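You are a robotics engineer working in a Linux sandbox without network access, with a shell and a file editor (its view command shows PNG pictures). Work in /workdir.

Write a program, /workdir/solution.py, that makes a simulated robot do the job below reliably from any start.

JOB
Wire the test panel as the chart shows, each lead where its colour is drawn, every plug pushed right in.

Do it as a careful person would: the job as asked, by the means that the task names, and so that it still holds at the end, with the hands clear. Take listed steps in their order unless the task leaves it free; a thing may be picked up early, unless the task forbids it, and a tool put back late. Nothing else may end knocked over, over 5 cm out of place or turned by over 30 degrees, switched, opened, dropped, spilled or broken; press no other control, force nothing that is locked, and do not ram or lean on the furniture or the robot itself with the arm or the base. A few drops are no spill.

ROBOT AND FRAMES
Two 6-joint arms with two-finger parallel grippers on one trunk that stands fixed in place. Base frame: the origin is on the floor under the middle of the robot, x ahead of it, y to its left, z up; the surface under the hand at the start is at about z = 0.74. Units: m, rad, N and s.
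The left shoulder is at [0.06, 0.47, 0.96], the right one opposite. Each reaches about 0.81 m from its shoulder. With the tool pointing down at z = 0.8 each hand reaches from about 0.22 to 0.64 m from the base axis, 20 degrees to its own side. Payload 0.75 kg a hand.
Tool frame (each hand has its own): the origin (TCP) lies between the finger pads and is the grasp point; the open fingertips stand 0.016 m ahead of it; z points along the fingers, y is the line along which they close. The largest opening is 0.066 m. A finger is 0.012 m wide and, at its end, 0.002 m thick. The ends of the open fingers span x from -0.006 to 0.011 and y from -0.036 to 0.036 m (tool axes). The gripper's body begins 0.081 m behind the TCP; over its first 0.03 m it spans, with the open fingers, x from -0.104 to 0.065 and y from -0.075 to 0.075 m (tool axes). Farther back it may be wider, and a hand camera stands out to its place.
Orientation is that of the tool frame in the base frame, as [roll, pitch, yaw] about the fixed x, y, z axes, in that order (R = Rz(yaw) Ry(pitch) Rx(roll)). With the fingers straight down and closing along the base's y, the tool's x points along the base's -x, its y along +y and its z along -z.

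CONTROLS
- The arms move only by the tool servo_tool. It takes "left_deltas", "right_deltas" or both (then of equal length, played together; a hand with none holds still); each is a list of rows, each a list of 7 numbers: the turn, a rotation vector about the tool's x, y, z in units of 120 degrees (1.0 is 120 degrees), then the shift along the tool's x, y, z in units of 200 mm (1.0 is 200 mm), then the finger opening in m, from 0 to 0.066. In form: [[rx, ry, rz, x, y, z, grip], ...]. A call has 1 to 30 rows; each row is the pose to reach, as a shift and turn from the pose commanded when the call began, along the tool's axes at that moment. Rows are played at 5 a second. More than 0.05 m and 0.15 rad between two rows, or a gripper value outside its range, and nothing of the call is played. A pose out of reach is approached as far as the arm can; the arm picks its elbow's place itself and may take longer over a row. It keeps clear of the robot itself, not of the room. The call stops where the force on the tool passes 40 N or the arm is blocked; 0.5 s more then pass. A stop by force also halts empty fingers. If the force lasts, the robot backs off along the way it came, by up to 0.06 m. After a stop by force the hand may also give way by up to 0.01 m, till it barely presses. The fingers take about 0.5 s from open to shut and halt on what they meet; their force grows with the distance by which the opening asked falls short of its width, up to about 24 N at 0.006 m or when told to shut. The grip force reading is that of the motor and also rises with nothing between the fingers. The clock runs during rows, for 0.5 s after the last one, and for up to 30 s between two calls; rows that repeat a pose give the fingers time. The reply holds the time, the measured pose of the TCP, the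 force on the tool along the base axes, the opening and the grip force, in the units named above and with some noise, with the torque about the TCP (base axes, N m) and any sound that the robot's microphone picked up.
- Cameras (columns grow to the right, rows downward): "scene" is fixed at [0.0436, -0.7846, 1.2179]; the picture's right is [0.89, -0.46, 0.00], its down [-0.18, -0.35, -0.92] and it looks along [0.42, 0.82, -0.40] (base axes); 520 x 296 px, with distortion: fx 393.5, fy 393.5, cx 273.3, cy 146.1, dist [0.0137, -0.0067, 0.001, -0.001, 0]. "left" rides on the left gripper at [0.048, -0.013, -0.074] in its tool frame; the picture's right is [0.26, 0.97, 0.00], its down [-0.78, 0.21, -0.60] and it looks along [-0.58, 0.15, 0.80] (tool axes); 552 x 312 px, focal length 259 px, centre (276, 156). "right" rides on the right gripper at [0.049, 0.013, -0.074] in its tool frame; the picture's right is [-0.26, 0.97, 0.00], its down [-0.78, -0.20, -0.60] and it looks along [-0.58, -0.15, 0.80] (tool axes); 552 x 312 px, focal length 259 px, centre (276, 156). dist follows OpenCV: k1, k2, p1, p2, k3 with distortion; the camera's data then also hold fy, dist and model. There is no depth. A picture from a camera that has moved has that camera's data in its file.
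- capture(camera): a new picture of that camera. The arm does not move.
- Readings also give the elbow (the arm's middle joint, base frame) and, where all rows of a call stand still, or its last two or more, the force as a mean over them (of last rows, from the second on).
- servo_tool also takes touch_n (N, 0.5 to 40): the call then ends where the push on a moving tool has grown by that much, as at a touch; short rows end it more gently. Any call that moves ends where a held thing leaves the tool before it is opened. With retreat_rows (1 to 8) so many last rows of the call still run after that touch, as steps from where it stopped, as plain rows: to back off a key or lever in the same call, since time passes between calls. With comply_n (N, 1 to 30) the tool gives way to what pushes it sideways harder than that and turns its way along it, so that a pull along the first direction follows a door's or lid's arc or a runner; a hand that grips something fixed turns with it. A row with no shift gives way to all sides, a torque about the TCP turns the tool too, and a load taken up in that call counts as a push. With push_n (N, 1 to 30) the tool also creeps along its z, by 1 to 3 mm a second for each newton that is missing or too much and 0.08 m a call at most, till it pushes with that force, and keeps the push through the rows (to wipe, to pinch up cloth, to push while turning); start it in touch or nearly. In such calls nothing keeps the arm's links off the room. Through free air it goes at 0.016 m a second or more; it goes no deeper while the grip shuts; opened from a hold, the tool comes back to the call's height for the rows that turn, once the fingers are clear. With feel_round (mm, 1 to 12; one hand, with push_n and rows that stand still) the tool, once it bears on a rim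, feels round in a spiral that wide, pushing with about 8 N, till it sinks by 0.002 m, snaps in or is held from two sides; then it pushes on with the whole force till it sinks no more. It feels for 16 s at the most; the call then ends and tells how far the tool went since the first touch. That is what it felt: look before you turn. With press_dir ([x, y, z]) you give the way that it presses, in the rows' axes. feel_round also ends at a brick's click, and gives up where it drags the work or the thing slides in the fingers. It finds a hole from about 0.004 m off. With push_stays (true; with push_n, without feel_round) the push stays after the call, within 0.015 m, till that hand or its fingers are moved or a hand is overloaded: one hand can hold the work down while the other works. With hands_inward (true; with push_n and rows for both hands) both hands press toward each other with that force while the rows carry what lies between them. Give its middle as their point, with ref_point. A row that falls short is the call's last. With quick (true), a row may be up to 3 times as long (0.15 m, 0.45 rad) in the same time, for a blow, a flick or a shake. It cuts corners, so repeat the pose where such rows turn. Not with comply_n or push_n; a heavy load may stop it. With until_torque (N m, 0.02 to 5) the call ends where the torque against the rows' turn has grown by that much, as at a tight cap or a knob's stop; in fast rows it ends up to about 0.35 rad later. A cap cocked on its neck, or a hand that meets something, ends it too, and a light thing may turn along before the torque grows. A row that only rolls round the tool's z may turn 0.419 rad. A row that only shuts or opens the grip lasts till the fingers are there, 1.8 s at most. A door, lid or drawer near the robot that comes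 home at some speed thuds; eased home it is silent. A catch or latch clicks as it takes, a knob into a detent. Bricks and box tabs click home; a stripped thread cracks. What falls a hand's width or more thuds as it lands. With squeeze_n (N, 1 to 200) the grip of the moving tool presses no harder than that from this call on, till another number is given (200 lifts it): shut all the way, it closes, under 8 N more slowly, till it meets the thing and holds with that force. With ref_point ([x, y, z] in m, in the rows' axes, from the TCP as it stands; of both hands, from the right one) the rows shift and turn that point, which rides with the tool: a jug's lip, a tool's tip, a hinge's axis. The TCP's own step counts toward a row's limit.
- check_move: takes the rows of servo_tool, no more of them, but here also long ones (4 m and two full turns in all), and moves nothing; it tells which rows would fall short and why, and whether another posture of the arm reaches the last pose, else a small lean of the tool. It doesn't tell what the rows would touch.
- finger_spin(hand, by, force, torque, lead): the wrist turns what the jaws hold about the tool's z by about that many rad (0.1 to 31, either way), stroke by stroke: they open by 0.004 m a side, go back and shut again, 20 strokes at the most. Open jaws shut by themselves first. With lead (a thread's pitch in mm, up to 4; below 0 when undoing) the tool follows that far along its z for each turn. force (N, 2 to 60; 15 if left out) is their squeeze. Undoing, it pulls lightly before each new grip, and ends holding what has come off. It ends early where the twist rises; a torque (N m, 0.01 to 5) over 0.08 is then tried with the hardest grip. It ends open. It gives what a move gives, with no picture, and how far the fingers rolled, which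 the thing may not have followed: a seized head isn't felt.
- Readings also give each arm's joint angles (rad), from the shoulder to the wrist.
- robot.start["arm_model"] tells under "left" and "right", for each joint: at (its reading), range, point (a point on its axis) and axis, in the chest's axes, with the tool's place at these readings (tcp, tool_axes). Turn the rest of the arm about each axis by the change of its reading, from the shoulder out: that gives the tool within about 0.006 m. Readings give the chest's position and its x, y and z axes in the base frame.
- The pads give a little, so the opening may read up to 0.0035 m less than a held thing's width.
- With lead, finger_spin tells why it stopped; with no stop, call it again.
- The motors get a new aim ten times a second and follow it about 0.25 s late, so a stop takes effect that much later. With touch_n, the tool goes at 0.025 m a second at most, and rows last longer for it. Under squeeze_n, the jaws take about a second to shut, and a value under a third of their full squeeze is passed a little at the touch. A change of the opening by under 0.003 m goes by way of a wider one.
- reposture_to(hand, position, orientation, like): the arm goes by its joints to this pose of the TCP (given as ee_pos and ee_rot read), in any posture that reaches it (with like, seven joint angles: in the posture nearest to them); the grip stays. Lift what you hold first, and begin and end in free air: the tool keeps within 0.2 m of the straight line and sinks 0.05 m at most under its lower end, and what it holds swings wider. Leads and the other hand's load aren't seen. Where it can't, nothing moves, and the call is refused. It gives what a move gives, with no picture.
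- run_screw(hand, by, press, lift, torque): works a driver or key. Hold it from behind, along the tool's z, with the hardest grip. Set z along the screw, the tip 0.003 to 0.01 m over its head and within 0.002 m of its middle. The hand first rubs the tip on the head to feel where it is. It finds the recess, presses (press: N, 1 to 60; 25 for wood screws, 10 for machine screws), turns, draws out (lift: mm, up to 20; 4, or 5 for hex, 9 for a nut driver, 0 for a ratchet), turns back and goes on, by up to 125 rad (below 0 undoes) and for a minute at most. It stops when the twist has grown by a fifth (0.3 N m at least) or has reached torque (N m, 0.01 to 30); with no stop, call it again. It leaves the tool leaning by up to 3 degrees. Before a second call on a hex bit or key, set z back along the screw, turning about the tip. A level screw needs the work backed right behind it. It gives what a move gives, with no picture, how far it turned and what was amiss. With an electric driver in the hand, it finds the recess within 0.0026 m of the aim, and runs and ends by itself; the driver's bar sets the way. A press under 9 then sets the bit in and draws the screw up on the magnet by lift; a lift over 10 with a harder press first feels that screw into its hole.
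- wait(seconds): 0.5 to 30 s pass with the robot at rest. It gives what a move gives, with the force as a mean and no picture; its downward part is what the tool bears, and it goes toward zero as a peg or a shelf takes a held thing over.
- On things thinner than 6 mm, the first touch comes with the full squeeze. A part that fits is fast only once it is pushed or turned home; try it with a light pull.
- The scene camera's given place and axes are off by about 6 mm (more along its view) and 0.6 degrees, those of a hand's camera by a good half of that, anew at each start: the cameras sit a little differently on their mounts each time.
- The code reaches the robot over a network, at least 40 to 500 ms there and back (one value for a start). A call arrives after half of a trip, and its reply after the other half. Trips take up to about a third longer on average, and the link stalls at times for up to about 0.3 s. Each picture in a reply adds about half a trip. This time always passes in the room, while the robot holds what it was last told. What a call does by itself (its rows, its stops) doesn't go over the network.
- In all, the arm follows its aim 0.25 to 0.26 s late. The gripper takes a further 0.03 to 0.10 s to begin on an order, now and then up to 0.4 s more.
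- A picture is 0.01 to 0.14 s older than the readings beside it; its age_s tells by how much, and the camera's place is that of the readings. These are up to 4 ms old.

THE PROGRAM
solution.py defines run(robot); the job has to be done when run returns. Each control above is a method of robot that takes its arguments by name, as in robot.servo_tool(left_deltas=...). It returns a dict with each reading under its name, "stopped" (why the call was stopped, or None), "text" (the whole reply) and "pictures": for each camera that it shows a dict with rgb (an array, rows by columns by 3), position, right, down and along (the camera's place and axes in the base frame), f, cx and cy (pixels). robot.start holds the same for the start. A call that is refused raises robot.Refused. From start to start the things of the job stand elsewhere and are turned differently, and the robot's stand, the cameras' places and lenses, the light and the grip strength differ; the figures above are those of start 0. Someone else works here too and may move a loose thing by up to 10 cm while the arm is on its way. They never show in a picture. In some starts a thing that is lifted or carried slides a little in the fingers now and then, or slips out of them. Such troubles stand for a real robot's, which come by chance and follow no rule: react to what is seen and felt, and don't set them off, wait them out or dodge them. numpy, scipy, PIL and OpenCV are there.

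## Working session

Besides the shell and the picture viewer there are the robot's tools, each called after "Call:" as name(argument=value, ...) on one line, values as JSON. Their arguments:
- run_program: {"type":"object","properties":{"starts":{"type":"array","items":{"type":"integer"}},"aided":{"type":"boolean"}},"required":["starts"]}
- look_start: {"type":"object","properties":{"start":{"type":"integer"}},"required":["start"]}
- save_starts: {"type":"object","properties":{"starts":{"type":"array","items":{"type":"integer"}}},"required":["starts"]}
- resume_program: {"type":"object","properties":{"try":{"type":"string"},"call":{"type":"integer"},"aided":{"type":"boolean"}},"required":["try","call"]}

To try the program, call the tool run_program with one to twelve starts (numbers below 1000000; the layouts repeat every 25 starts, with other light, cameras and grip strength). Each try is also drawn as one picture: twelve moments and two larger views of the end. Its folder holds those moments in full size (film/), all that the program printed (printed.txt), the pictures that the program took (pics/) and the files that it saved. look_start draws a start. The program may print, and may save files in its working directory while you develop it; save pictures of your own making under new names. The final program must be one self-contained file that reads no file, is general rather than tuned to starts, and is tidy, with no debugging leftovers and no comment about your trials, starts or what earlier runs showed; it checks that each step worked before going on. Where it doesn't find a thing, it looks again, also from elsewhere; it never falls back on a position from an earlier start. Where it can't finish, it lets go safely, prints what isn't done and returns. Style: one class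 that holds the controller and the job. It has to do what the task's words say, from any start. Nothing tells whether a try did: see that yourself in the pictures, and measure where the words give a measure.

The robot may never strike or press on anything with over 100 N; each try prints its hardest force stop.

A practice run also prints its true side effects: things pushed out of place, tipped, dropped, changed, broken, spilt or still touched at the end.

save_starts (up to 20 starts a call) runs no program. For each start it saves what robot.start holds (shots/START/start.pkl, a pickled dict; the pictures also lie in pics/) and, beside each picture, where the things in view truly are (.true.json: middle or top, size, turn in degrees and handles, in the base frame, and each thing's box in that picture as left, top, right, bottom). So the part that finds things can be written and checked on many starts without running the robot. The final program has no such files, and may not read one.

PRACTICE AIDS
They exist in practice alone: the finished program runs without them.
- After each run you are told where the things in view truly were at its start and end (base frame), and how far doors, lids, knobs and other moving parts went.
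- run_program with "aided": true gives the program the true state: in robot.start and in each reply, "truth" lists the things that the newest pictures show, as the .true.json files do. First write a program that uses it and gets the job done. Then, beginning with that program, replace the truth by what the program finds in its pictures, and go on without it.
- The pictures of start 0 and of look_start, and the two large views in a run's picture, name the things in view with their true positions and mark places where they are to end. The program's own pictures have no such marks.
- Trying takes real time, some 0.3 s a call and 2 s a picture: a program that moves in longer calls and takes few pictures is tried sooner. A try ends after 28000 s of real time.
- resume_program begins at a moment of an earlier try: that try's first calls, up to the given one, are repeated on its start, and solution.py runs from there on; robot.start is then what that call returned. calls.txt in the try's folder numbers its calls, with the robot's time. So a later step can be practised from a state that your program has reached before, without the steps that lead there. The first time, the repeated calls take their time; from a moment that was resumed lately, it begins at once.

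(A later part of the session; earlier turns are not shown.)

```bash
cd /workdir && sed -n 1,520p wiring.py
```

```text
"""Wires the test panel as its chart shows, using the two hand cameras."""
from itertools import islice, product
from types import SimpleNamespace

import cv2
import numpy as np
from scipy.optimize import least_squares
from scipy.spatial import cKDTree
from scipy.spatial.transform import Rotation

HANDS = ("left", "right")
UP = np.array([0.0, 0.0, 1.0])
JOINTS = [0, 1, 3, 4, 5, 6]
OPEN = 0.066
EASY = np.array([0, 0, 0, 0, 1, 0])

# The panel, in its own frame: x away from its front, y to the left, z = 0 on its face.
SOCKETS = np.array([[0.056 * row, 0.038 * k, 0.0]
                    for row, ks in ((1, (3, 2, 0.5, -0.5, -2, -3)),
                                    (0, (3, 2, 1, 0, -1, -2, -3)),
                                    (-1, (3, 2, 0, -2, -3))) for k in ks])
RING = 0.0075
FACE = np.array([0.088, 0.142])
PANEL_HEIGHT = 0.042
TEXEL = 0.0005
# The space kept free for the chart behind the panel: its front at the face's level, half width, top.
CHART = (0.135, 0.19, 0.19)

# A plug, by the distance from the tip of its pin.
PIN, BARREL, PLUG = 0.0155, 0.042, 0.052
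RADIUS = 0.0059
MIDDLE = (PIN + BARREL) / 2
# Points of its outline: distance from the tip, radius, angle round the axis, end (or 0), weight.
OUTLINE = np.array(
    [[s, r, side * np.pi / 2, 0, weight] for side in (-1, 1) for s, r, weight in
     [(s, RADIUS, 1.0) for s in np.linspace(PIN + 0.002, BARREL - 0.002, 8)]
     + [(s, 0.0018, 0.4) for s in (0.005, 0.009, 0.013)]
     + [(BARREL + 0.01 * s, 0.0039 - 0.0012 * s, 0.6) for s in (0.25, 0.55, 0.85)]]
    + [[s, RADIUS - 0.0002, angle, end, 1.0] for s, end in ((PIN, -1), (BARREL, 1))
       for angle in (-1.05, -0.85, -0.65, 0.65, 0.85, 1.05)]
    + [[PIN, RADIUS - 0.0002, angle, -1, 0.7] for angle in (-0.45, 0.45)]
    + [[0.0, 0.0004, angle, -1, 1.0] for angle in (-0.3, 0.3)])

# The outline of an open finger's end in the tool frame.
FINGER = np.array([[0.016, 0.0504, -0.02], [0.0091, 0.0332, 0.016],
                   [-0.0008, 0.0329, 0.0155], [-0.0133, 0.0362, -0.02]])

# The hand's parts, each from one cross-section to another: x from, x to, y from, y to, z.
FINGER_PARTS = [((-0.001, 0.009, 0, 0.002, 0.016), (-0.025, 0.027, 0.003, 0.021, -0.045)),
                ((-0.025, 0.025, 0.004, 0.022, -0.056), (-0.02, 0.02, 0.006, 0.026, -0.08))]
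BODY_PARTS = [((-0.023, 0.023, -0.075, 0.075, -0.081), (-0.023, 0.023, -0.075, 0.075, -0.103)),
              ((-0.03, 0.03, -0.025, 0.025, -0.12), (-0.03, 0.03, -0.03, 0.03, -0.22)),
              ((-0.098, -0.055, -0.026, 0.026, -0.095), (-0.105, -0.06, -0.026, 0.026, -0.125)),
              ((0.047, 0.062, -0.022, 0.022, -0.073), (0.05, 0.065, -0.022, 0.022, -0.092))]
# The place between the pads where a barrel is held, and the openings used round a plug.
PINCH = np.array([0.004, 0.0, 0.0098])
AROUND, CLEAR = 0.03, 0.022
# How far from a plug the hand first stops to look at it.
APPROACH = 0.045
# The angle in degrees between plug and fingers at which a straight cable grazes the gripper's motor.
GRAZING = 44
# The range of that angle in which a plug can be put into a socket.
USABLE = (20, 63)
# The height over the panel's face at which the hands clear the cables.
ABOVE = 0.15
# How far apart the rear ends of a lead's plugs may be held.
SPAN = 0.22

# How far each joint's command leads its reading: at rest, and more or less while it turns.
LEAD = np.array([0.0, -0.006, 0.0, -0.002, -0.002, 0.0, 0.002, 0.0125, 0.007, 0.004, 0.004, 0.002])
LEAD_SPREAD = np.array([0.001, 0.004, 0.003, 0.006, 0.004, 0.006, 0.001, 0.003, 0.002, 0.002, 0.002, 0.001])
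# How far each joint gives way under a torque, in rad per N m.
SOFTNESS = np.array([0.006, 0.0065, 0.004, 0.008, 0.008, 0.008])
# Spread of the joint offsets, the wrist's flex and the camera's mount.
CALIBRATION = np.array([0.025, 0.008, 0.008, 0.06, 0.05, 0.05, 0.012, 0.015, 0.003]
                       + [0.004] * 3 + [0.005] * 3)


def unit(v):
    return v / np.linalg.norm(v, axis=-1, keepdims=True)


def turn(vector):
    return cv2.Rodrigues(np.asarray(vector, float))[0]


def turn_of(matrix):
    return Rotation.from_matrix(matrix).as_rotvec()


def about_z(a):
    c, s = np.cos(a), np.sin(a)
    return np.array([[c, -s, 0], [s, c, 0], [0, 0, 1]])


def about_y(a):
    c, s = np.cos(a), np.sin(a)
    return np.array([[c, 0, s], [0, 1, 0], [-s, 0, c]])


def leaning(azimuth, tilt, camera_up=False):
    """Tool axes with the fingers tilted from straight down toward an azimuth (degrees)."""
    axes = about_z(np.radians(azimuth)) @ about_y(np.pi - np.radians(tilt))
    return axes @ about_z(np.pi) if camera_up else axes


def sample(image, uv):
    """Bilinear samples of an image at an array of pixel places."""
    flat = np.asarray(uv, np.float32).reshape(-1, 2)
    count = len(flat)
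    flat = np.pad(flat, ((0, -count % 256), (0, 0))).reshape(-1, 256, 2)
    out = cv2.remap(image, flat, None, cv2.INTER_LINEAR, borderMode=cv2.BORDER_REPLICATE)
    return out.reshape((-1,) + image.shape[2:])[:count].reshape(uv.shape[:-1] + image.shape[2:])


def skin(parts):
    """Points about a centimetre apart on the surface of parts of the hand."""
    points = []
    for first, last in np.array(parts):
        levels = int(abs(last[4] - first[4]) / 0.011) + 2
        for level, (x0, x1, y0, y1, z) in enumerate(np.linspace(first, last, levels)):
            xs, ys = (np.linspace(a, b, int((b - a) / 0.012) + 2) for a, b in ((x0, x1), (y0, y1)))
            points += [(x, y, z) for x in xs for y in ys
                       if level == 0 or x in (xs[0], xs[-1]) or y in (ys[0], ys[-1])]
    return np.array(points)


class Trouble(Exception):
    """A step did not work out."""


class Wiring:
    def __init__(self, robot):
        self.robot = robot
        self.reply = robot.start
        self.arms = {hand: self.describe_arm(hand) for hand in HANDS}
        self.panel = None
        self.chart = None
        self.texture = None
        self.marks = None
        self.leads = []
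        self.seated = {}
        self.snaps = 0
        self.random = np.random.default_rng(0)
        self.skins = skin(FINGER_PARTS), skin(BODY_PARTS)

    def mark(self, name):
        """Hook for development."""

    def note(self, *words, **things):
        """Hook for development."""

    # ------------------------------------------------------------------ arm model

    def describe_arm(self, hand):
        start = self.robot.start
        model = start["arm_model"][hand]
        points = np.array(model["point"])
        upper = points[3] - points[1]
        arm = SimpleNamespace(
            name=hand, side=-model["axis"][0][2], limits=np.array(model["range"])[JOINTS].T,
            shoulder=points[1] + np.round(start["chest position"], 3),
            upper=np.linalg.norm(upper), fore=np.linalg.norm(points[5] - points[3]),
            hand=np.linalg.norm(model["tcp"] - points[5]),
            bend=np.arctan2(np.cross(UP, upper) @ model["axis"][1], upper[2]) - model["at"][1],
            calibration=np.zeros(len(CALIBRATION)), spread=np.diag(CALIBRATION ** 2),
            lead=LEAD.copy(), lead_spread=np.diag(LEAD_SPREAD ** 2), drift=np.zeros(6), grip=OPEN,
            white=np.ones(3, np.float32), held=None, colour=None)
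        position, axes = self.reading(arm)
        picture = start["pictures"][hand]
        arm.mount = (axes.T @ (picture["position"] - position), axes.T @ self.camera_axes(picture))
        arm.q = np.array(model["at"])[JOINTS]
        arm.command = (position, axes)
        return arm

    def reading(self, arm):
        return (np.array(self.reply[arm.name + "_ee_pos"]),
                Rotation.from_euler("xyz", self.reply[arm.name + "_ee_rot"]).as_matrix())

    @staticmethod
    def camera_axes(picture):
        u, _, v = np.linalg.svd(np.array([picture[k] for k in ("right", "down", "along")]).T)
        return u @ v

    @staticmethod
    def links(arm, q):
        """Elbow, wrist and TCP, and the axes of the forearm, the wrist and the tool."""
        waist = about_z(-arm.side * q[0])
        fore = waist @ about_y(q[1] + q[2])
        wrist = fore @ about_z(-arm.side * q[3])
        tool = wrist @ about_y(q[4]) @ about_z(-arm.side * q[5])
        elbow = arm.shoulder + arm.upper * (waist @ about_y(q[1] + arm.bend))[:, 2]
        centre = elbow + arm.fore * fore[:, 2]
        return elbow, centre, centre + arm.hand * tool[:, 2], fore, wrist, tool

    def forward(self, arm, q):
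        links = self.links(arm, q)
        return links[2], links[5]

    @staticmethod
    def inverse(arm, position, axes):
        """The joint angles of both wrist postures for a pose; none if it is too far."""
        reach = position - arm.hand * axes[:, 2] - arm.shoulder
        cosine = (reach @ reach - arm.upper ** 2 - arm.fore ** 2) / (2 * arm.upper * arm.fore)
        if abs(cosine) > 1:
            return []
        fold = np.arccos(cosine)
        waist = np.arctan2(reach[1], reach[0])
        lift = (np.arctan2(np.hypot(reach[0], reach[1]), reach[2])
                - np.arctan2(arm.fore * np.sin(fold), arm.upper + arm.fore * cosine))
        w = (about_z(waist) @ about_y(lift + fold)).T @ axes
        return [np.array([-arm.side * waist, lift - arm.bend, fold + arm.bend,
                          -arm.side * np.arctan2(f * w[1, 2], f * w[0, 2]),
                          f * np.arccos(np.clip(w[2, 2], -1, 1)),
                          -arm.side * np.arctan2(f * w[2, 1], -f * w[2, 0])]) for f in (1, -1)]

    def joint_error(self, arm, q, calibration):
        """True minus read joint angles: offsets, and the wrist's flex under the hand's weight."""
        _, _, _, fore, wrist, tool = self.links(arm, q)
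        torque = np.cross(0.08 * tool[:, 2] - 0.01 * tool[:, 0], -8.3 * UP)
        load = np.array([-arm.side * fore[:, 2], wrist[:, 1], -arm.side * tool[:, 2]]) @ torque
        return calibration[:6] + np.r_[0, 0, 0, calibration[6:9] * load]

    def tool_at(self, arm, q, calibration=None):
        calibration = arm.calibration if calibration is None else calibration
        return self.forward(arm, q + self.joint_error(arm, q, calibration))

    @staticmethod
    def camera_mount(arm, calibration=None):
        calibration = arm.calibration if calibration is None else calibration
        return arm.mount[0] + calibration[9:12], turn(calibration[12:]) @ arm.mount[1]

    def camera_at(self, arm, q, calibration=None):
        position, axes = self.tool_at(arm, q, calibration)
        offset, mounting = self.camera_mount(arm, calibration)
        return position + axes @ offset, axes @ mounting

    def tool(self, arm):
        """Where the tool truly is, as far as the model and the last picture tell."""
        position, axes = self.tool_at(arm, arm.q)
        return position + arm.drift[:3], turn(arm.drift[3:]) @ axes

    def postures(self, arm, position, axes, margin=0.1):
        """Joint readings at which the tool truly has this pose."""
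        found = []
        for true in self.inverse(arm, position - arm.drift[:3], turn(-arm.drift[3:]) @ axes):
            q = true - self.joint_error(arm, true, arm.calibration)
            q = true - self.joint_error(arm, q, arm.calibration)
            if (q > arm.limits[0] + margin).all() and (q < arm.limits[1] - margin).all() \
                    and q[2] > 0.45:
                found.append(q)
        return found

    def posture(self, arm, position, axes, near=None, margin=0.03):
        near = arm.q if near is None else near
        found = self.postures(arm, position, axes, margin)
        if not found:
            raise Trouble(f"the {arm.name} arm cannot reach {np.round(position, 3)}")
        return min(found, key=lambda q: np.abs(q - near).sum())

    # --------------------------------------------------------------------- motion

    def call(self, name, **arguments):
        try:
            reply = getattr(self.robot, name)(**arguments)
        except self.robot.Refused as refusal:
            raise Trouble(f"the robot refused a step: {refusal}") from refusal
        self.snaps += "snap" in str(reply.get("heard"))
        if name != "capture":
            self.reply = reply
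            for arm in self.arms.values():
                coarse = np.array(reply[arm.name + "_joint angles"])[JOINTS]
                arm.q = self.joints_of(arm, *self.reading(arm), coarse)
        return reply

    def joints_of(self, arm, position, axes, near, within=0.1):
        found = [q for q in self.inverse(arm, position, axes) if np.abs(q - near).max() < within]
        return found[0] if found else near

    def other(self, arm):
        return next(other for other in self.arms.values() if other is not arm)

    def play(self, poses, **options):
        """Commands lists of poses, given by hand, in one call."""
        arms = [self.arms[hand] for hand in poses]
        for arm in arms:
            position, axes = arm.command
            options[arm.name + "_deltas"] = [
                [float(v) for v in np.r_[turn_of(axes.T @ r) / np.radians(120),
                                         axes.T @ (p - position) / 0.2, arm.grip]]
                for p, r in poses[arm.name]]
        reply = self.call("servo_tool", **options)
        for arm in arms:
            arm.command = poses[arm.name][-1]
        if reply["stopped"]:
            for arm in self.arms.values():
                arm.command = self.reading(arm)
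            raise Trouble("an arm was stopped")
        if any("out of reach" in key for key in reply):
            for arm in arms:
                self.settle(arm)
            raise Trouble("an arm did not get to its goal")

    def settle(self, arm):
        """Commands an arm afresh to stay where it is, after a call that ended part way."""
        position, axes = arm.command = self.forward(arm, arm.q + arm.lead[:6])
        self.call("reposture_to", hand=arm.name, position=position.tolist(), like=self.reply[arm.name + "_joint angles"],
                  orientation=Rotation.from_matrix(axes).as_euler("xyz").tolist())

    def aims(self, arm, path, push):
        """Joint commands that lead a path by the friction and by a push downward, and the last senses."""
        sense, moved_to, aims = np.zeros(6), arm.q, [self.joints_of(arm, *arm.command, arm.q, 1.0)]
        for q in path:
            moving = np.abs(q - moved_to) > 8e-4
            sense, moved_to = np.where(moving, np.sign(q - moved_to), sense), np.where(moving, q, moved_to)
            aims.append(q + arm.lead[:6] + sense * arm.lead[6:])
            if push:
                aims[-1] -= push * SOFTNESS * self.jacobian(arm, q, PINCH)[2]
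        return np.array(aims), sense

    def rows_needed(self, arm, first, last, speed):
        for count in range(1, 200):
            part = [self.forward(arm, q) for q in np.linspace(first, last, count + 1)]
            if all(np.linalg.norm(a[0] - b[0]) < min(0.045, speed / 5 + 0.012)
                   and np.trace(a[1].T @ b[1]) > 1 + 2 * np.cos(0.14) for a, b in zip(part, part[1:])):
                break
        return count

    def follow(self, paths, speed=0.2, hold=0, push=None):
        """Moves through equally many joint readings for each hand given, and learns from free moves."""
        arms = [self.arms[hand] for hand in paths]
        starts = [arm.q for arm in arms]
        aims, senses = zip(*(self.aims(arm, paths[arm.name], push) for arm in arms))
        rows = []
        for first, last in zip(np.stack(aims, axis=1), np.stack(aims, axis=1)[1:]):
            count = max(self.rows_needed(arm, a, b, speed) for arm, a, b in zip(arms, first, last))
            rows += list(np.linspace(first, last, count + 1)[1:])
        rows += [rows[-1]] * hold
        for part in np.array_split(rows, (len(rows) + 27) // 28):
            self.play({arm.name: [self.forward(arm, q) for q in part[:, k]] for k, arm in enumerate(arms)})
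        if push is None:
            for arm, aim, sense, start in zip(arms, aims, senses, starts):
                self.learn_lead(arm, aim[-1] - arm.q, sense, np.abs(arm.q - start))

    def jacobian(self, arm, q, point=np.zeros(3)):
        """How a point of the tool shifts and the tool turns with each joint."""
        position, axes = self.forward(arm, q)
        poses = [self.forward(arm, q + change) for change in 1e-5 * np.eye(6)]
        return np.array([np.r_[p - position + (r - axes) @ point, turn_of(r @ axes.T)] for p, r in poses]).T / 1e-5

    def learn_lead(self, arm, lead, sense, way):
        """Updates how far the commands must lead the joints from where a free move ended."""
        arm.lead_spread[:6, :6] += np.diag(LEAD_SPREAD[:6] ** 2) * min(0.01 + way.max(), 0.5)
        inverse = np.linalg.pinv(self.jacobian(arm, arm.q), 0.01)
        noise = inverse @ np.diag([0.0003] * 3 + [0.004] * 3) ** 2 @ inverse.T
        noise += np.diag(np.where((sense != 0) & (way > 0.0015), 0.001 + min(0.02 * way.max(), 0.004), 0.02) ** 2)
        model = np.c_[np.eye(6), np.diag(sense)]
        gain = arm.lead_spread @ model.T @ np.linalg.inv(model @ arm.lead_spread @ model.T + noise)
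        arm.lead = arm.lead + gain @ np.clip(lead - model @ arm.lead, -0.02, 0.02)
        arm.lead_spread = arm.lead_spread - gain @ model @ arm.lead_spread

    def line(self, arm, position, axes=None, speed=0.12, **options):
        """Moves the tool along a straight line."""
        here, now = self.tool(arm)
        twist = turn_of(now.T @ (now if axes is None else axes))
        count = int(max(np.linalg.norm(position - here) * 5 / speed,
                        np.linalg.norm(twist) / 0.1)) + 1
        path = [arm.q]
        for share in np.arange(1, count + 1) / count:
            path.append(self.posture(arm, here + share * (position - here),
                                     now @ turn(share * twist), path[-1]))
        self.follow({arm.name: path[1:]}, speed, **options)

    def swing(self, arm, q):
        """Moves by the joints, easing out at the end."""
        arm.drift = np.zeros(6)
        ease = min(0.5, 0.04 / max(np.abs(q - arm.q).max(), 1e-6))
        self.follow({arm.name: [q + (arm.q - q) * ease, q]})

    def set_grip(self, arm, opening, **options):
        arm.grip = opening
        self.play({arm.name: [arm.command]}, **options)
        return self.reply[arm.name + "_width"]

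    # -------------------------------------------------------------------- cameras

    def look(self, arm):
        """Takes a picture, placed as well as the arm's model and the panel in it allow."""
        picture = self.call("capture", camera=arm.name)["pictures"][arm.name]
        axes = self.camera_axes(picture) @ arm.mount[1].T
        arm.q = self.joints_of(arm, picture["position"] - axes @ arm.mount[0], axes, arm.q)
        rgb = np.ascontiguousarray(picture["rgb"], dtype=np.float32)
        view = SimpleNamespace(arm=arm, q=arm.q, rgb=rgb, grey=rgb.mean(axis=2), f=picture["f"],
                               centre=np.array([picture["cx"], picture["cy"]]) - 0.5, fixed=False,
                               opening=self.reply[arm.name + "_width"], misfit=None)
        view.smooth = cv2.GaussianBlur(rgb, (0, 0), 0.7)
        view.fingers = self.finger_mask(view).astype(np.float32)
        view.position, view.axes = self.camera_at(arm, arm.q)
        if self.texture is not None and (self.fix_on_panel(view) or self.follow_panel(view)
                                         or self.fix_by_few(view)):
            offset, mounting = self.camera_mount(arm)
            axes, model = view.axes @ mounting.T, self.tool_at(arm, arm.q)
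            arm.drift = np.r_[view.position - axes @ offset - model[0], turn_of(axes @ model[1].T)]
            view.fixed = True
        return view

    @staticmethod
    def project(view, points, shift=None):
        position, axes = view.position, view.axes
        if shift is not None:
            position, axes = position + shift[:3], turn(shift[3:]) @ axes
        local = (points - position) @ axes
        return local[..., :2] / np.maximum(local[..., 2:], 1e-3) * view.f + view.centre

    @staticmethod
    def rays(view, uv):
        flat = (np.asarray(uv, float) - view.centre) / view.f
        return np.concatenate([flat, np.ones_like(flat[..., :1])], axis=-1) @ view.axes.T

    def on_level(self, view, uv, height):
        """Where the rays of pixels meet a level plane, and their depths there."""
        rays = self.rays(view, uv)
        depth = (height - view.position[2]) / np.minimum(rays[..., 2], -1e-3)
        return view.position + rays * depth[..., None], depth

    @staticmethod
    def inside(view, uv, margin=0):
        return ((uv >= margin) & (uv <= np.array(view.grey.shape[::-1]) - 1 - margin)).all(axis=-1)

    def hand_view(self, view):
        """The same picture with its camera placed in the tool frame."""
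        local = SimpleNamespace(**vars(view))
        local.position, local.axes = self.camera_mount(view.arm)
        return local

    def finger_mask(self, view):
        """The pixels that the fingers may cover."""
        mask = np.zeros(view.grey.shape, np.uint8)
        local = self.hand_view(view)
        body = np.array([[0.011, 0.0, 0.018], [-0.003, 0.0, 0.018], [0.018, 0.019, -0.02],
                         [-0.016, 0.0, -0.02], [0.018, 0.0, -0.02], [-0.022, 0.0, -0.05]])
        base = np.array([[x, y, z] for x in (-0.02, 0.021) for y, z in
                         ((0.0, -0.03), (0.024, -0.028), (0.04, -0.04), (0.04, -0.06), (0.0, -0.06))])
        for side in (-1, 1):
            for part in (body, base):
                uv = self.project(local, (part + [0, view.opening / 2, 0]) * [1, side, 1])
                cv2.fillConvexPoly(mask, cv2.convexHull(np.round(uv).astype(np.int32)), 1)
        return mask > 0

    # ---------------------------------------------------------------------- panel

    def on_panel(self, points, panel=None):
        panel = self.panel if panel is None else panel
        return points @ about_z(panel[3]).T + panel[:3]

    def floor(self, point):
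        """The height of the panel's face or of the mat under a point."""
        local = (point - self.panel[:3]) @ about_z(self.panel[3])
        return self.panel[2] - (0 if (np.abs(local[:2]) < FACE).all() else PANEL_HEIGHT)

    def find_rings(self, view):
        """Centres and long diameters of dark ellipses on a light ground."""
        grey = cv2.resize(view.grey, None, fx=2, fy=2, interpolation=cv2.INTER_CUBIC)
        shade = grey / (cv2.morphologyEx(grey, cv2.MORPH_CLOSE, np.ones((75, 75), np.uint8)) + 5)
        rings = []
        for level in (0.6, 0.45, 0.75):
            outlines, tree = cv2.findContours((shade < level).astype(np.uint8),
                                              cv2.RETR_CCOMP, cv2.CHAIN_APPROX_NONE)
            for outline, links in zip(outlines, tree[0] if outlines else []):
                if links[3] >= 0 or len(outline) < 24:
                    continue
                (u, v), (short, long), _ = cv2.fitEllipse(outline)
                ring = np.array([u / 2 - 0.25, v / 2 - 0.25, long / 2])
                if 6 < short and long < min(100, 3.5 * short) \
                        and abs(cv2.contourArea(outline) / (np.pi * short * long / 4) - 1) < 0.035 \
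                        and all(np.linalg.norm(ring[:2] - other[:2]) > 3 for other in rings):
                    rings.append(ring)
        return np.array(rings).reshape(-1, 3)

    @staticmethod
    def match_layout(flat, pixels, slack, tolerance):
        """Matches spots to the sockets: their numbers, their pixels and the mapping, or None.

        flat holds the spots as complex numbers, roughly to the panel's scale and turn.
        """
        layout = SOCKETS @ [1, 1j, 0]
        pairs = np.array([(a, b) for a in range(len(layout)) for b in range(len(layout))
                          if 0 < abs(layout[a] - layout[b]) < 0.08])
        guesses = {}
        for i, j in zip(*np.triu_indices(len(flat), 1)):
            factor = (flat[j] - flat[i]) / (layout[pairs[:, 1]] - layout[pairs[:, 0]])
            likely = (np.abs(np.log(np.abs(factor))) < slack) & (np.abs(np.angle(factor)) < 0.9)
            for k, a in zip(factor[likely], pairs[likely, 0]):
                gaps = np.abs((flat[i] + k * (layout - layout[a]))[:, None] - flat)
                hits = np.where(gaps.min(axis=1) < 0.011 * abs(k))[0]
                if len(hits) >= 6:
                    guesses[tuple(hits), tuple(gaps.argmin(axis=1)[hits])] = len(hits)
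        fits = []
        for numbers, which in sorted(guesses, key=guesses.get)[-40:]:
            mapping = cv2.findHomography(SOCKETS[list(numbers), :2], pixels[list(which)])[0]
            if mapping is not None:
                uv = cv2.perspectiveTransform(SOCKETS[None, :, :2], mapping)[0]
                gaps = np.linalg.norm(uv[:, None] - pixels, axis=2)
                hits = np.where(gaps.min(axis=1) < tolerance)[0]
                if len(set(gaps.argmin(axis=1)[hits])) == len(hits):
                    fits.append((hits, pixels[gaps.argmin(axis=1)[hits]], uv))
        fits.sort(key=lambda fit: -len(fit[0]))
        if not fits or len(fits[0][0]) < 7:
            return None
        numbers, places, uv = fits[0]
        if any(len(other[0]) == len(numbers) and np.abs(other[2] - uv)[numbers].max() > 10
               for other in fits[1:]):
            return None
        return fits[0]

    def match_rings(self, view):
        """Tells which sockets a picture shows: their numbers and their pixels."""
        rings = self.find_rings(view)
        rays = self.rays(view, rings[:, :2])
        level = view.position[2] + rays[:, 2] * 2 * RING * view.f / rings[:, 2]
```

```bash
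cd /workdir && sed -n 520,1000p wiring.py
```

```text
        level = view.position[2] + rays[:, 2] * 2 * RING * view.f / rings[:, 2]
        pixels = rings[(rays[:, 2] < -0.2) & (np.abs(level - 0.8) < 0.09), :2]
        match = self.match_layout(self.on_level(view, pixels, 0.8)[0] @ [1, 1j, 0], pixels, 0.3, 1.5)
        return match and match[:2]

    def finger_outline(self, views):
        """Pixels on the edges of the open fingers' ends, each with the edge that it lies on."""
        light = np.percentile([view.grey for view in views], 80, axis=0).astype(np.float32)
        light = cv2.GaussianBlur(np.minimum(light, 170), (0, 0), 0.7)
        local = self.hand_view(views[0])
        edges = [(FINGER[a] * [1, side, 1], FINGER[a + 1] * [1, side, 1], side)
                 for side in (-1, 1) for a in range(3)]
        shares = (np.linspace(0.45, 0.92, 8), np.linspace(0.25, 0.75, 5), np.linspace(0.08, 0.55, 8))
        points = np.array([a + s * (b - a) for k, (a, b, _) in enumerate(edges) for s in shares[k % 3]])
        along = np.array([self.project(local, b) - self.project(local, a)
                          for k, (a, b, _) in enumerate(edges) for _ in shares[k % 3]])
        normals = unit(along[:, ::-1] * [1, -1]) * -np.sign(points[:, 1:2])
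        grid = np.arange(-0.012, 0.0121, 0.001)
        shifts = np.array(np.meshgrid(grid, grid[6:-6], grid)).reshape(3, -1).T
        uv = self.project(local, points - shifts[:, None])
        contrast = (sample(light, uv + 2 * normals) - sample(light, uv - 2 * normals)).mean(axis=1)
        uv = uv[contrast.argmax()]
        steps = np.arange(-5, 5.01, 0.25)
        slope = np.gradient(sample(light, uv[:, None] + steps[:, None] * normals[:, None]), axis=1)
        weights = np.maximum(slope - 0.5 * slope.max(axis=1, keepdims=True), 0) + 1e-9
        places = uv + normals * (weights @ steps / weights.sum(axis=1))[:, None]
        return points, normals, places

    def calibrate(self, views):
        """Fits the panel's place and both arms' errors to the sockets and fingers seen."""
        outlines = {hand: self.finger_outline([v for v in views if v.arm.name == hand])
                    for hand in HANDS}
        size = len(CALIBRATION)

        def residuals(x):
            out = []
            for k, hand in enumerate(HANDS):
                arm, calibration = self.arms[hand], x[4 + k * size:4 + (k + 1) * size]
                for view in views:
                    if view.arm is arm and view.rings:
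                        view.position, view.axes = self.camera_at(arm, view.q, calibration)
                        uv = self.project(view, self.on_panel(SOCKETS[view.rings[0]], x[:4]))
                        out.append((uv - view.rings[1]).ravel() * 3 / np.sqrt(len(uv)))
                points, normals, places = outlines[hand]
                local = self.hand_view(next(v for v in views if v.arm is arm))
                local.position, local.axes = self.camera_mount(arm, calibration)
                out.append(((self.project(local, points) - places) * normals).sum(axis=1) * 0.7)
                out.append(calibration / CALIBRATION)
            return np.concatenate(out)

        fit = least_squares(residuals, np.r_[self.panel, np.zeros(2 * size)], loss="soft_l1",
                            x_scale=np.r_[[0.01] * 4, CALIBRATION, CALIBRATION], max_nfev=30)
        self.panel = fit.x[:4]
        for k, hand in enumerate(HANDS):
            part = slice(4 + k * size, 4 + (k + 1) * size)
            self.arms[hand].calibration = fit.x[part].copy()
            self.arms[hand].spread = 4 * np.linalg.inv(fit.jac[:, part].T @ fit.jac[:, part])
        self.note("calibrated", self.panel, np.sqrt(np.mean(fit.fun ** 2)), np.abs(fit.fun).max())
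        for view in views:
            view.position, view.axes = self.camera_at(view.arm, view.q)
            if view.rings:
                self.place_view(view, self.on_panel(SOCKETS[view.rings[0]]), view.rings[1],
                                np.diag([0.002] * 3 + [0.01] * 3) ** 2)

    def place_view(self, view, points, uv, spread, start=None):
        """Shifts a picture's camera so that known points fall on their pixels."""
        shift, prior = np.zeros(6) if start is None else start, np.linalg.inv(spread)
        for softness in (4.0, 2.0, 1.0, 0.5, 0.4, 0.4):
            base = self.project(view, points, shift)
            jacobian = np.stack([(self.project(view, points, shift + d) - base).ravel() / 1e-5
                                 for d in np.eye(6) * 1e-5], axis=1)
            gaps = np.linalg.norm(uv - base, axis=1)
            weights = np.repeat(1 / (1 + (gaps / softness) ** 2) ** 2, 2) / (0.6 * softness) ** 2
            information = jacobian.T * weights @ jacobian + prior
            shift += np.linalg.solve(information,
                                     jacobian.T * weights @ (uv - base).ravel() - prior @ shift)
        view.position, view.axes = view.position + shift[:3], turn(shift[3:]) @ view.axes
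        return shift, np.linalg.inv(information), gaps < 0.9

    def face_points(self):
        x, y = np.meshgrid(*(np.arange(-half, half, TEXEL) for half in FACE), indexing="ij")
        return np.stack([x, y, np.zeros_like(x)], axis=-1)

    def learn_texture(self, views):
        """Joins the pictures to a flat map of the panel's print, and picks marks on it."""
        points = self.on_panel(self.face_points())
        layers, weights = [], []
        for view in views:
            uv = self.project(view, points)
            flat = sample(view.grey, uv)
            free = cv2.erode((self.inside(view, uv) & (sample(
                self.finger_mask(view).astype(np.float32), uv) == 0)).astype(np.uint8), np.ones((9, 9)))
            paper = cv2.GaussianBlur(cv2.morphologyEx(flat, cv2.MORPH_CLOSE, np.ones((41, 41))), (0, 0), 6)
            layers.append(flat / (paper + 1))
            sight = view.position - points
            weights.append(free * (sight[..., 2] / np.linalg.norm(sight, axis=2) ** 3) ** 2)
        layers, weights = np.array(layers), np.array(weights)
        order = layers.argsort(axis=0)
        share = np.take_along_axis(weights, order, 0).cumsum(axis=0)
        median = np.take_along_axis(np.take_along_axis(layers, order, 0),
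                                    (share >= share[-1] / 2).argmax(axis=0)[None], 0)
        weights = weights * np.exp(-((layers - median) / 0.25) ** 2)
        total = weights.sum(axis=0)
        self.texture = np.where(total > 0, (layers * weights).sum(axis=0) / (total + 1e-12),
                                1).astype(np.float32)
        usable = cv2.erode((total > 0).astype(np.uint8), np.ones((37, 37)), borderValue=0)
        for socket in SOCKETS:
            cv2.circle(usable, tuple(int(v) for v in ((socket[:2] + FACE) / TEXEL)[::-1]), 24, 0, -1)
        corners = cv2.goodFeaturesToTrack(cv2.GaussianBlur(self.texture, (0, 0), 1.5), 70, 0.04, 20,
                                          mask=usable, blockSize=17)[:, 0, ::-1]
        self.marks = np.vstack([SOCKETS, np.c_[corners * TEXEL - FACE, np.zeros(len(corners))]])

    def match_marks(self, view, reach):
        """Finds the panel's marks within some pixels of where they are expected."""
        height, width = view.grey.shape
        corners = np.array([[0, 0], [0.05, 0], [0.05, 0.05], [0, 0.05]])
        centre = np.clip(((self.on_level(view, [width / 2, height / 8], self.panel[2])[0]
                           - self.panel[:3]) @ about_z(self.panel[3]))[:2], -FACE, FACE)
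        local = (self.on_panel(np.c_[corners + centre, np.zeros(4)]) - view.position) @ view.axes
        plane = np.c_[(local[1] - local[0]) / 0.05, (local[3] - local[0]) / 0.05, local[0]]
        plane = plane @ [[0, TEXEL, -FACE[0] - centre[0]], [TEXEL, 0, -FACE[1] - centre[1]], [0, 0, 1]]
        lens = np.array([[3 * view.f, 0, 3 * view.centre[0] + 1], [0, 3 * view.f, 3 * view.centre[1] + 1],
                         [0, 0, 1]])
        drawn = cv2.warpPerspective(self.texture, lens @ plane, (3 * width, 3 * height), borderValue=1)
        drawn = cv2.GaussianBlur(cv2.resize(drawn, (width, height), interpolation=cv2.INTER_AREA), (0, 0), 0.8)
        grey = cv2.GaussianBlur(view.grey, (0, 0), 0.6)
        covered = self.finger_mask(view)
        points, places = [], []
        for number, point in enumerate(self.on_panel(self.marks)):
            sight = view.position - point
            depth = -sight @ view.axes[:, 2]
            if number in self.seated or depth < 0.04 or sight[2] < 0.2 * np.linalg.norm(sight):
                continue
            uv = self.project(view, point)
            box = self.project(view, point + 0.009 * np.array([[1, 0, 0], [0, 1, 0], [0.7, 0.7, 0], [0.7, -0.7, 0]]))
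            a, b = np.clip(np.abs(box - uv).max(axis=0), 5, 26).astype(int)
            u, v = np.round(uv).astype(int)
            if not (a < u < width - a - 1 and b < v < height - b - 1) \
                    or covered[v - b:v + b + 1, u - a:u + a + 1].mean() > 0.1:
                continue
            left, top = max(u - a - reach, 0), max(v - b - reach, 0)
            score = cv2.matchTemplate(grey[top:v + b + reach + 1, left:u + a + reach + 1],
                                      drawn[v - b:v + b + 1, u - a:u + a + 1], cv2.TM_CCOEFF_NORMED)
            _, best, _, (i, j) = cv2.minMaxLoc(score)
            if best > 0.72 and 0 < i < score.shape[1] - 1 and 0 < j < score.shape[0] - 1:
                patch = score[j - 1:j + 2, i - 1:i + 2]
                slope = np.array([patch[1, 2] - patch[1, 0], patch[2, 1] - patch[0, 1]]) / 2
                cross = (patch[2, 2] + patch[0, 0] - patch[0, 2] - patch[2, 0]) / 4
                bend = np.array([[patch[1, 2] + patch[1, 0] - 2 * best, cross],
                                 [cross, patch[2, 1] + patch[0, 1] - 2 * best]]) - 1e-4 * np.eye(2)
                fine = np.clip(-np.linalg.solve(bend, slope), -1, 1)
                points.append(point)
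                places.append(uv + [left + i + a - u, top + j + b - v] + fine)
        return np.array(points).reshape(-1, 3), np.array(places).reshape(-1, 2)

    def fix_on_panel(self, view):
        """Places a picture by the panel's print, and lets the arm's model learn from it."""
        arm = view.arm
        guess = (view.position, view.axes)
        columns = []
        for change in np.diag(CALIBRATION * 1e-3):
            position, axes = self.camera_at(arm, view.q, arm.calibration + change)
            columns.append(np.r_[position - guess[0], turn_of(axes @ guess[1].T)] / change.max())
        jacobian = np.array(columns).T
        spread = jacobian @ arm.spread @ jacobian.T + np.diag([0.0015] * 3 + [0.007] * 3) ** 2
        points, uv = next(filter(None, (self.agreeing_marks(view, reach, 4 * spread) for reach in (14, 32))), ([], []))
        start = np.r_[view.position - guess[0], turn_of(view.axes @ guess[1].T)]
        view.position, view.axes = guess
        if not len(points):
            return False
        shift, remaining, good = self.place_view(view, points, uv, spread, start)
        if good.sum() < max(3, 0.6 * len(good)):
            view.position, view.axes = guess
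            return False
        gain = arm.spread @ jacobian.T @ np.linalg.inv(spread)
        trust = min(1, 12 / (shift @ np.linalg.solve(spread, shift)))
        arm.calibration = arm.calibration + 0.5 * trust * gain @ shift
        arm.spread = arm.spread - 0.3 * trust * gain @ (spread - remaining) @ gain.T
        self.note("fix", arm.name, good.sum(), len(points), 1000 * shift[:3], np.degrees(shift[3:]),
                  np.sqrt(np.mean((self.project(view, points) - uv) ** 2)))
        return True

    def agreeing_marks(self, view, reach, spread):
        """Turns a picture's camera onto the marks found within a reach; gives those that agree, or None."""
        guess = (view.position, view.axes)
        points, uv = self.match_marks(view, reach)
        gaps = uv - self.project(view, points)
        votes = np.linalg.norm(gaps[:, None] - gaps, axis=2) < 4
        if len(points) >= 4 and votes.sum(axis=1).max() >= 4:
            agreed = votes[votes.sum(axis=1).argmax()]
            ray = unit(self.rays(view, uv[agreed])).mean(axis=0)
            view.axes = turn(np.cross(ray, unit(points[agreed] - view.position).mean(axis=0))) @ view.axes
            self.place_view(view, points, uv, spread)
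            points, uv = self.match_marks(view, 4)
            if len(points) >= 4:
                self.place_view(view, points, uv, spread)
                good = np.linalg.norm(self.project(view, points) - uv, axis=1) < 1.2
                if good.sum() >= max(4, 0.55 * len(good)):
                    return points[good], uv[good]
        view.position, view.axes = guess
        return None

    def fix_by_few(self, view):
        """Places a picture as the last one was, corrected by whatever marks it shows."""
        position, axes = self.tool(view.arm)
        offset, mounting = self.camera_mount(view.arm)
        view.position, view.axes = guess = position + axes @ offset, axes @ mounting
        points, uv = self.match_marks(view, 9)
        if len(points) >= 2:
            good = self.place_view(view, points, uv, np.diag([0.001] * 3 + [0.004] * 3) ** 2)[2]
            self.note("few", view.arm.name, good.sum(), len(good), 1000 * (view.position - guess[0]))
            if good.sum() >= max(2, 0.6 * len(good)):
                return True
        view.position, view.axes = guess
        return False

    def follow_panel(self, view):
        """Searches a picture for the panel, if it should show it well; tells if it has found it moved."""
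        marks = self.on_panel(self.marks)
        if (~self.hidden(view, marks + 0.001 * UP) & (unit(view.position - marks)[:, 2] > 0.3)).sum() < 12:
            return False
        cell, old, guess = 4 * TEXEL, self.panel, (view.position, view.axes)
        x, y = np.meshgrid(*(np.arange(-half - 0.14, half + 0.14, cell / 2) for half in FACE), indexing="ij")
        points = self.on_panel(np.stack([x, y, 0 * x], axis=-1))
        seen = ~self.hidden(view, points + 0.001 * UP) & (unit(view.position - points)[..., 2] > 0.25)
        flat = sample(view.grey, self.project(view, points))
        flat /= cv2.morphologyEx(flat, cv2.MORPH_CLOSE, np.ones((21, 21))) + 20

        def detail(image, scale):
            image = cv2.resize(image, None, fx=scale, fy=scale, interpolation=cv2.INTER_AREA)
            return cv2.GaussianBlur(image, (0, 0), 1) - cv2.GaussianBlur(image, (0, 0), 4)

        flat = detail(flat, 0.5) * cv2.erode(cv2.resize(seen.astype(np.float32), None, fx=0.5, fy=0.5), np.ones((5, 5)))
        pattern, guesses = np.pad(detail(self.texture, 0.25), 20), []
        for yaw in range(-30, 31, 2):
            spin = cv2.getRotationMatrix2D((np.array(pattern.shape[::-1]) - 1) / 2, yaw, 1)
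            score = cv2.matchTemplate(flat, cv2.warpAffine(pattern, spin, pattern.shape[::-1]), cv2.TM_CCORR)
            shift = (np.unravel_index(score.argmax(), score.shape) - (np.array(score.shape) - 1) / 2) * cell
            guesses.append((score.max(), np.r_[self.on_panel(np.r_[shift, 0]), old[3] + np.radians(yaw)]))
        found = []
        for _, self.panel in sorted(guesses, key=lambda guess: -guess[0])[:3]:
            match = self.agreeing_marks(view, 14, np.diag([0.004] * 3 + [0.03] * 3) ** 2)
            view.position, view.axes = guess
            if match and len(match[0]) >= 9:
                found.append(((match[0] - self.panel[:3]) @ about_z(self.panel[3]), match[1]))
        self.panel = old
        if found:
            local, uv = max(found, key=lambda match: len(match[0]))
            self.panel = old + np.insert(least_squares(lambda x: (self.project(
                view, self.on_panel(local, old + np.insert(x, 2, 0))) - uv).ravel(), np.zeros(3)).x, 2, 0)
            self.note("PANEL MOVED", self.panel - old, len(uv))
            if self.fix_on_panel(view):
                return True
        self.panel = old
        return False

    def park(self, arm):
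        q = self.posture(arm, np.array([0.3, 0.38 * arm.side, 1.0]), leaning(0, 0), EASY)
        if self.texture is None:
            self.swing(arm, q)
        else:
            self.travel({arm.name: q})

    def look_from(self, arm, position, axes):
        """Takes a picture from a pose, or from the nearest one toward the shoulder in reach."""
        inward = unit((arm.shoulder - position) * [1, 1, 0])
        while not self.postures(arm, position, axes) and position @ inward < arm.shoulder @ inward:
            position = position + 0.01 * inward
        self.swing(arm, self.posture(arm, position, axes, EASY))
        return self.look(arm)

    def survey(self):
        """Finds the panel, calibrates both arms on it and maps its print."""
        views = []

        def glance(arm, position, axes):
            view = self.look_from(arm, position, axes)
            view.rings = self.match_rings(view)
            views.append(view)
            self.note("glance", arm.name, view.rings and view.rings[0])
            return view

        left, right = self.arms["left"], self.arms["right"]
        self.park(right)
        for x, y in ((0.36, 0.05), (0.40, 0.12), (0.32, -0.03), (0.30, 0.15), (0.26, 0.05)):
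            view = glance(left, np.array([x, y, 0.98]), leaning(-45, 0))
            if view.rings:
                break
        else:
            raise Trouble("the panel was not found")
        numbers, uv = view.rings
        self.panel = least_squares(
            lambda x: (self.project(view, self.on_panel(SOCKETS[numbers], x)) - uv).ravel(),
            np.r_[self.on_level(view, uv, 0.8)[0].mean(axis=0), 0]).x
        for arm in (left, right):
            for azimuth, tilt, up, offset in ((10, 15, False, (-0.12, 0.02, 0.14)),
                                              (45, 5, False, (-0.06, 0.07, 0.14)),
                                              (75, 15, False, (-0.02, 0.12, 0.13)),
                                              (100, 20, True, (-0.01, 0.0, 0.16)),
                                              (90, 45, True, (0.01, 0.07, 0.15))):
                glance(arm, self.panel[:3] + np.array(offset) * [1, arm.side, 1],
                       leaning(-arm.side * azimuth, tilt, up))
            self.park(arm)
        self.calibrate(views)
        self.chart = self.panel
        self.learn_white(views)
        self.learn_texture([view for view in views if view.rings])
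        return views

    # ---------------------------------------------------------------------- chart

    def learn_white(self, views):
        """Takes each camera's colour cast from the panel's white face."""
        points = self.on_panel(self.face_points()[::8, ::8])
        for arm in self.arms.values():
            pixels = []
            for view in views:
                if view.arm is arm:
                    uv = self.project(view, points)
                    pixels.append(sample(view.rgb, uv)[self.inside(view, uv)])
            pixels = np.vstack(pixels)
            pixels = pixels[(pixels.min(axis=1) > 130) & (pixels.max(axis=1) < 245)]
            arm.white = np.median(pixels / pixels.mean(axis=1, keepdims=True), axis=0).astype(np.float32)

    def chart_dots(self, view):
        """The colours drawn on the chart's sockets, for those that a picture shows."""
        tint = view.smooth / view.arm.white
        strong = (np.ptp(tint, axis=2) > 0.2 * tint.max(axis=2) + 10).astype(np.uint8)
        strong = cv2.morphologyEx(strong, cv2.MORPH_OPEN, cv2.getStructuringElement(cv2.MORPH_ELLIPSE, (7, 7)))
        _, _, stats, pixels = cv2.connectedComponentsWithStats(strong)
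        pixels = pixels[(stats[:, 2:4].max(axis=1) < 26) & (stats[:, 4] > 0.6 * stats[:, 2] * stats[:, 3])]
        board = about_z(self.panel[3]) @ about_y(-1.1)
        rays = self.rays(view, pixels) @ board
        behind = (self.on_panel(np.array([FACE[0] + 0.05, 0, 0])) - view.position) @ board[:, 2]
        ahead = rays[:, 2] < -0.3
        flat = (rays[ahead] * behind / rays[ahead, 2:]) @ [1, 1j, 0]
        match = self.match_layout(flat, pixels[ahead], 0.7, 2.0)
        if not match or len(match[0]) < 9:
            return {}
        covered = cv2.dilate(self.finger_mask(view).astype(np.float32), np.ones((9, 9)))
        around = np.array([(u, v) for u in (-1.5, 0, 1.5) for v in (-1.5, 0, 1.5)])
        paper = np.percentile(sample(view.grey, match[1][:, None] + 8 * around), 85)
        return {number: np.median(sample(view.rgb, uv + around), axis=0) / view.arm.white * 230 / paper
                for number, uv in enumerate(match[2])
                if self.inside(view, uv, 6) and sample(covered, uv) == 0}

    def read_chart(self):
        """Reads from the chart which two sockets each colour joins."""
        seen = {}
        for hand, azimuth, tilt, offset in (
                ("left", 0, 25, (-0.04, 0.05, 0.18)), ("left", -20, 40, (-0.06, 0.06, 0.17)),
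                ("left", -20, 30, (-0.04, 0.12, 0.19)), ("left", -10, 35, (-0.08, 0.0, 0.2)),
                ("right", 20, 40, (-0.06, -0.06, 0.17)), ("right", 0, 25, (-0.04, -0.05, 0.18))):
            arm = self.take_turn(hand)
            view = self.look_from(arm, self.on_panel(np.array(offset)), leaning(azimuth, tilt))
            for number, colour in self.chart_dots(view).items():
                seen.setdefault(number, []).append(colour)
            if len(seen) < len(SOCKETS):
                continue
            colours = {number: np.median(seen[number], axis=0) for number in seen}
            gaps = sorted((np.linalg.norm(colours[a] - colours[b]), a, b)
                          for a in colours for b in colours if a < b)
            self.leads = []
            for gap, a, b in gaps:
                if gap < 40 and a in colours and b in colours:
                    colour = (colours.pop(a) + colours.pop(b)) / 2
                    self.leads.append(SimpleNamespace(sockets=(a, b), colour=colour.astype(np.float32),
                                                      place=None))
            if not colours:
                return
        raise Trouble("the chart could not be read")

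    def take_turn(self, hand):
        """Moves the other arm out of this one's way."""
        for arm in self.arms.values():
            if arm.name != hand and arm.side * self.tool(arm)[0][1] < 0.35:
                self.park(arm)
        return self.arms[hand]

    # ---------------------------------------------------------------------- plugs

    def outline(self, view, tip, axis):
        """Pixels, outward normals and weights of the outline of plugs (the axis points rearward)."""
        along, radius, angle, end, weight = OUTLINE.T
        tip, axis = tip[..., None, :], axis[..., None, :]
        ahead = ((view.position - tip) * axis).sum(axis=-1)
        toward = view.position - tip - ahead[..., None] * axis
        distance = np.linalg.norm(toward, axis=-1)
        toward = toward / distance[..., None]
        aside = np.cross(axis, toward)
        angle = np.where(end == 0, np.sign(angle) * np.arccos(np.minimum(radius / distance, 1)),
                         np.where(end * (ahead - along) > 0, np.pi - angle, angle))[..., None]
        radial = np.cos(angle) * toward + np.sin(angle) * aside
        points = tip + along[:, None] * axis + radius[:, None] * radial
        tangent = np.where(end[:, None] == 0, axis, np.cross(axis, radial))
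        uv = self.project(view, points)
        normals = unit((self.project(view, points + 1e-4 * tangent) - uv)[..., ::-1] * [1, -1] + 1e-9)
        outward = uv - self.project(view, tip + np.clip(along - end, PIN + 0.008, BARREL - 0.008)[:, None] * axis)
        outward = np.where(end[:, None] == 0, self.project(view, points + 1e-4 * radial) - uv, outward)
        normals *= np.sign((normals * outward).sum(axis=-1, keepdims=True))
        past = np.clip(along, PIN, BARREL) - along
        hidden = (past * (ahead - along) > 0) & (np.abs(past) * distance < RADIUS * np.abs(ahead - along))
        return uv, normals, weight * ~hidden * self.inside(view, uv, 2)

    def outline_score(self, view, tip, axis, reach=1.5):
        """How much of such an outline the picture shows, from 0 to 1."""
        uv, normals, weights = self.outline(view, tip, axis)
        step = np.linalg.norm(sample(view.smooth, uv + reach * normals)
                              - sample(view.smooth, uv - reach * normals), axis=-1)
        return (weights * step / (step + 25)).sum(axis=-1) / OUTLINE[:, 4].sum()

    def fit_plug(self, views, tip, axis, spread):
        """Moves a guessed plug onto the edges in pictures.

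        The spread is that of the barrel's middle and of the axis, as a 6 x 6 matrix.
        """
        start = np.r_[tip + MIDDLE * axis, axis]
        prior = np.linalg.inv(spread + 1e-12 * np.eye(6))
        prior[3:, 3:] += 1e4 * np.outer(axis, axis)
        state, steps = start.copy(), np.arange(-6, 6.01, 0.5)
        for softness in (3.0, 2.0, 1.5, 1.0, 0.8, 0.6, 0.6):
            trials = state + np.vstack([np.zeros(6), 1e-5 * np.eye(6)])
            axes = unit(trials[:, 3:])
            information, pull, support = prior.copy(), prior @ (start - state), []
            for view in views:
                uv, normals, weights = self.outline(view, trials[:, :3] - MIDDLE * axes, axes)
                jacobian = ((uv[1:] - uv[0]) * normals[0]).sum(axis=-1).T / 1e-5
                profile = sample(view.smooth, uv[0, :, None] + steps[:, None] * normals[0, :, None])
                slope = np.linalg.norm(profile[:, 2:] - profile[:, :-2], axis=-1)
                peak = (slope[:, 1:-1] >= slope[:, 2:]) & (slope[:, 1:-1] >= slope[:, :-2])
                merit = peak * np.sqrt(slope[:, 1:-1]) * np.exp(-0.25 * (steps[2:-2] / softness) ** 2)
                best = merit.argmax(axis=1)
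                a, b, c = (slope[np.arange(len(best)), best + k] for k in range(3))
                gaps = steps[best + 2] + np.clip(0.25 * (c - a) / (2 * b - a - c + 1e-6), -0.25, 0.25)
                sure = weights[0] * b ** 2 / (b ** 2 + 50) / (1 + (gaps / softness) ** 2) ** 2
                information += jacobian.T * sure @ jacobian / softness ** 2
                pull += jacobian.T @ (sure * gaps) / softness ** 2
                support.append(sure.sum() / OUTLINE[:, 4].sum())
            state += np.linalg.solve(information, pull)
        axis = unit(state[3:])
        return SimpleNamespace(tip=state[:3] - MIDDLE * axis, middle=state[:3], axis=axis,
                               support=np.array(support), spread=np.linalg.inv(information))

    @staticmethod
    def colour_gap(pixels, colour, darkest):
        """How far pixels are from a colour in any light or shade."""
        shade = np.clip(pixels @ colour / (colour @ colour), darkest, 1.25)
        gap = pixels - shade[..., None] * colour
        gap -= np.clip(gap.mean(axis=-1, keepdims=True), 0, 12)
        return np.sqrt(np.einsum("...k,...k", gap, gap)) / (pixels.max(axis=-1) + 40)

    def likeness(self, view, lead):
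        """For each pixel, how much it looks like a lead's colour and unlike the others."""
        if view.misfit is None:
            pixels = view.smooth / view.arm.white
            view.misfit = {other.sockets: self.colour_gap(pixels, other.colour, 0.33 if other.colour.min() > 190 else 0.15)
                           for other in self.leads}
        own = view.misfit[lead.sockets]
        rival = np.min([misfit for key, misfit in view.misfit.items() if key != lead.sockets], axis=0)
        like = np.exp(-(own / 0.13) ** 2) / (1 + np.exp(np.clip((own - rival) / 0.02 - 2, -9, 9)))
        return like.astype(np.float32)

    def behind_panel(self, eye, points):
        eye, points = ((p - self.panel[:3]) @ about_z(self.panel[3]) for p in (eye, points))
        share = np.clip(points[..., 2:] / (points[..., 2:] - eye[2] - 1e-9), 0, 1)
        crossing = np.abs(points + share * (eye - points))[..., :2]
        return (points[..., 2] < 0) & (crossing < FACE).all(axis=-1)

    def hidden(self, view, points):
        """Which points a picture cannot show, being outside it or behind a finger or the panel."""
        uv = self.project(view, points)
        return (~self.inside(view, uv, 2) | (sample(view.fingers, uv) > 0)
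                | self.behind_panel(view.position, points))

    @staticmethod
    def find_bars(view, like):
        """Short bars of a colour: strength, pixel, angle and width of each, the strongest first."""
        bars = []
        for width in (9, 12, 16, 21, 28):
            small, tone = (cv2.resize(image, None, fx=8 / width, fy=8 / width, interpolation=cv2.INTER_AREA)
                           for image in (view.smooth, like))
```

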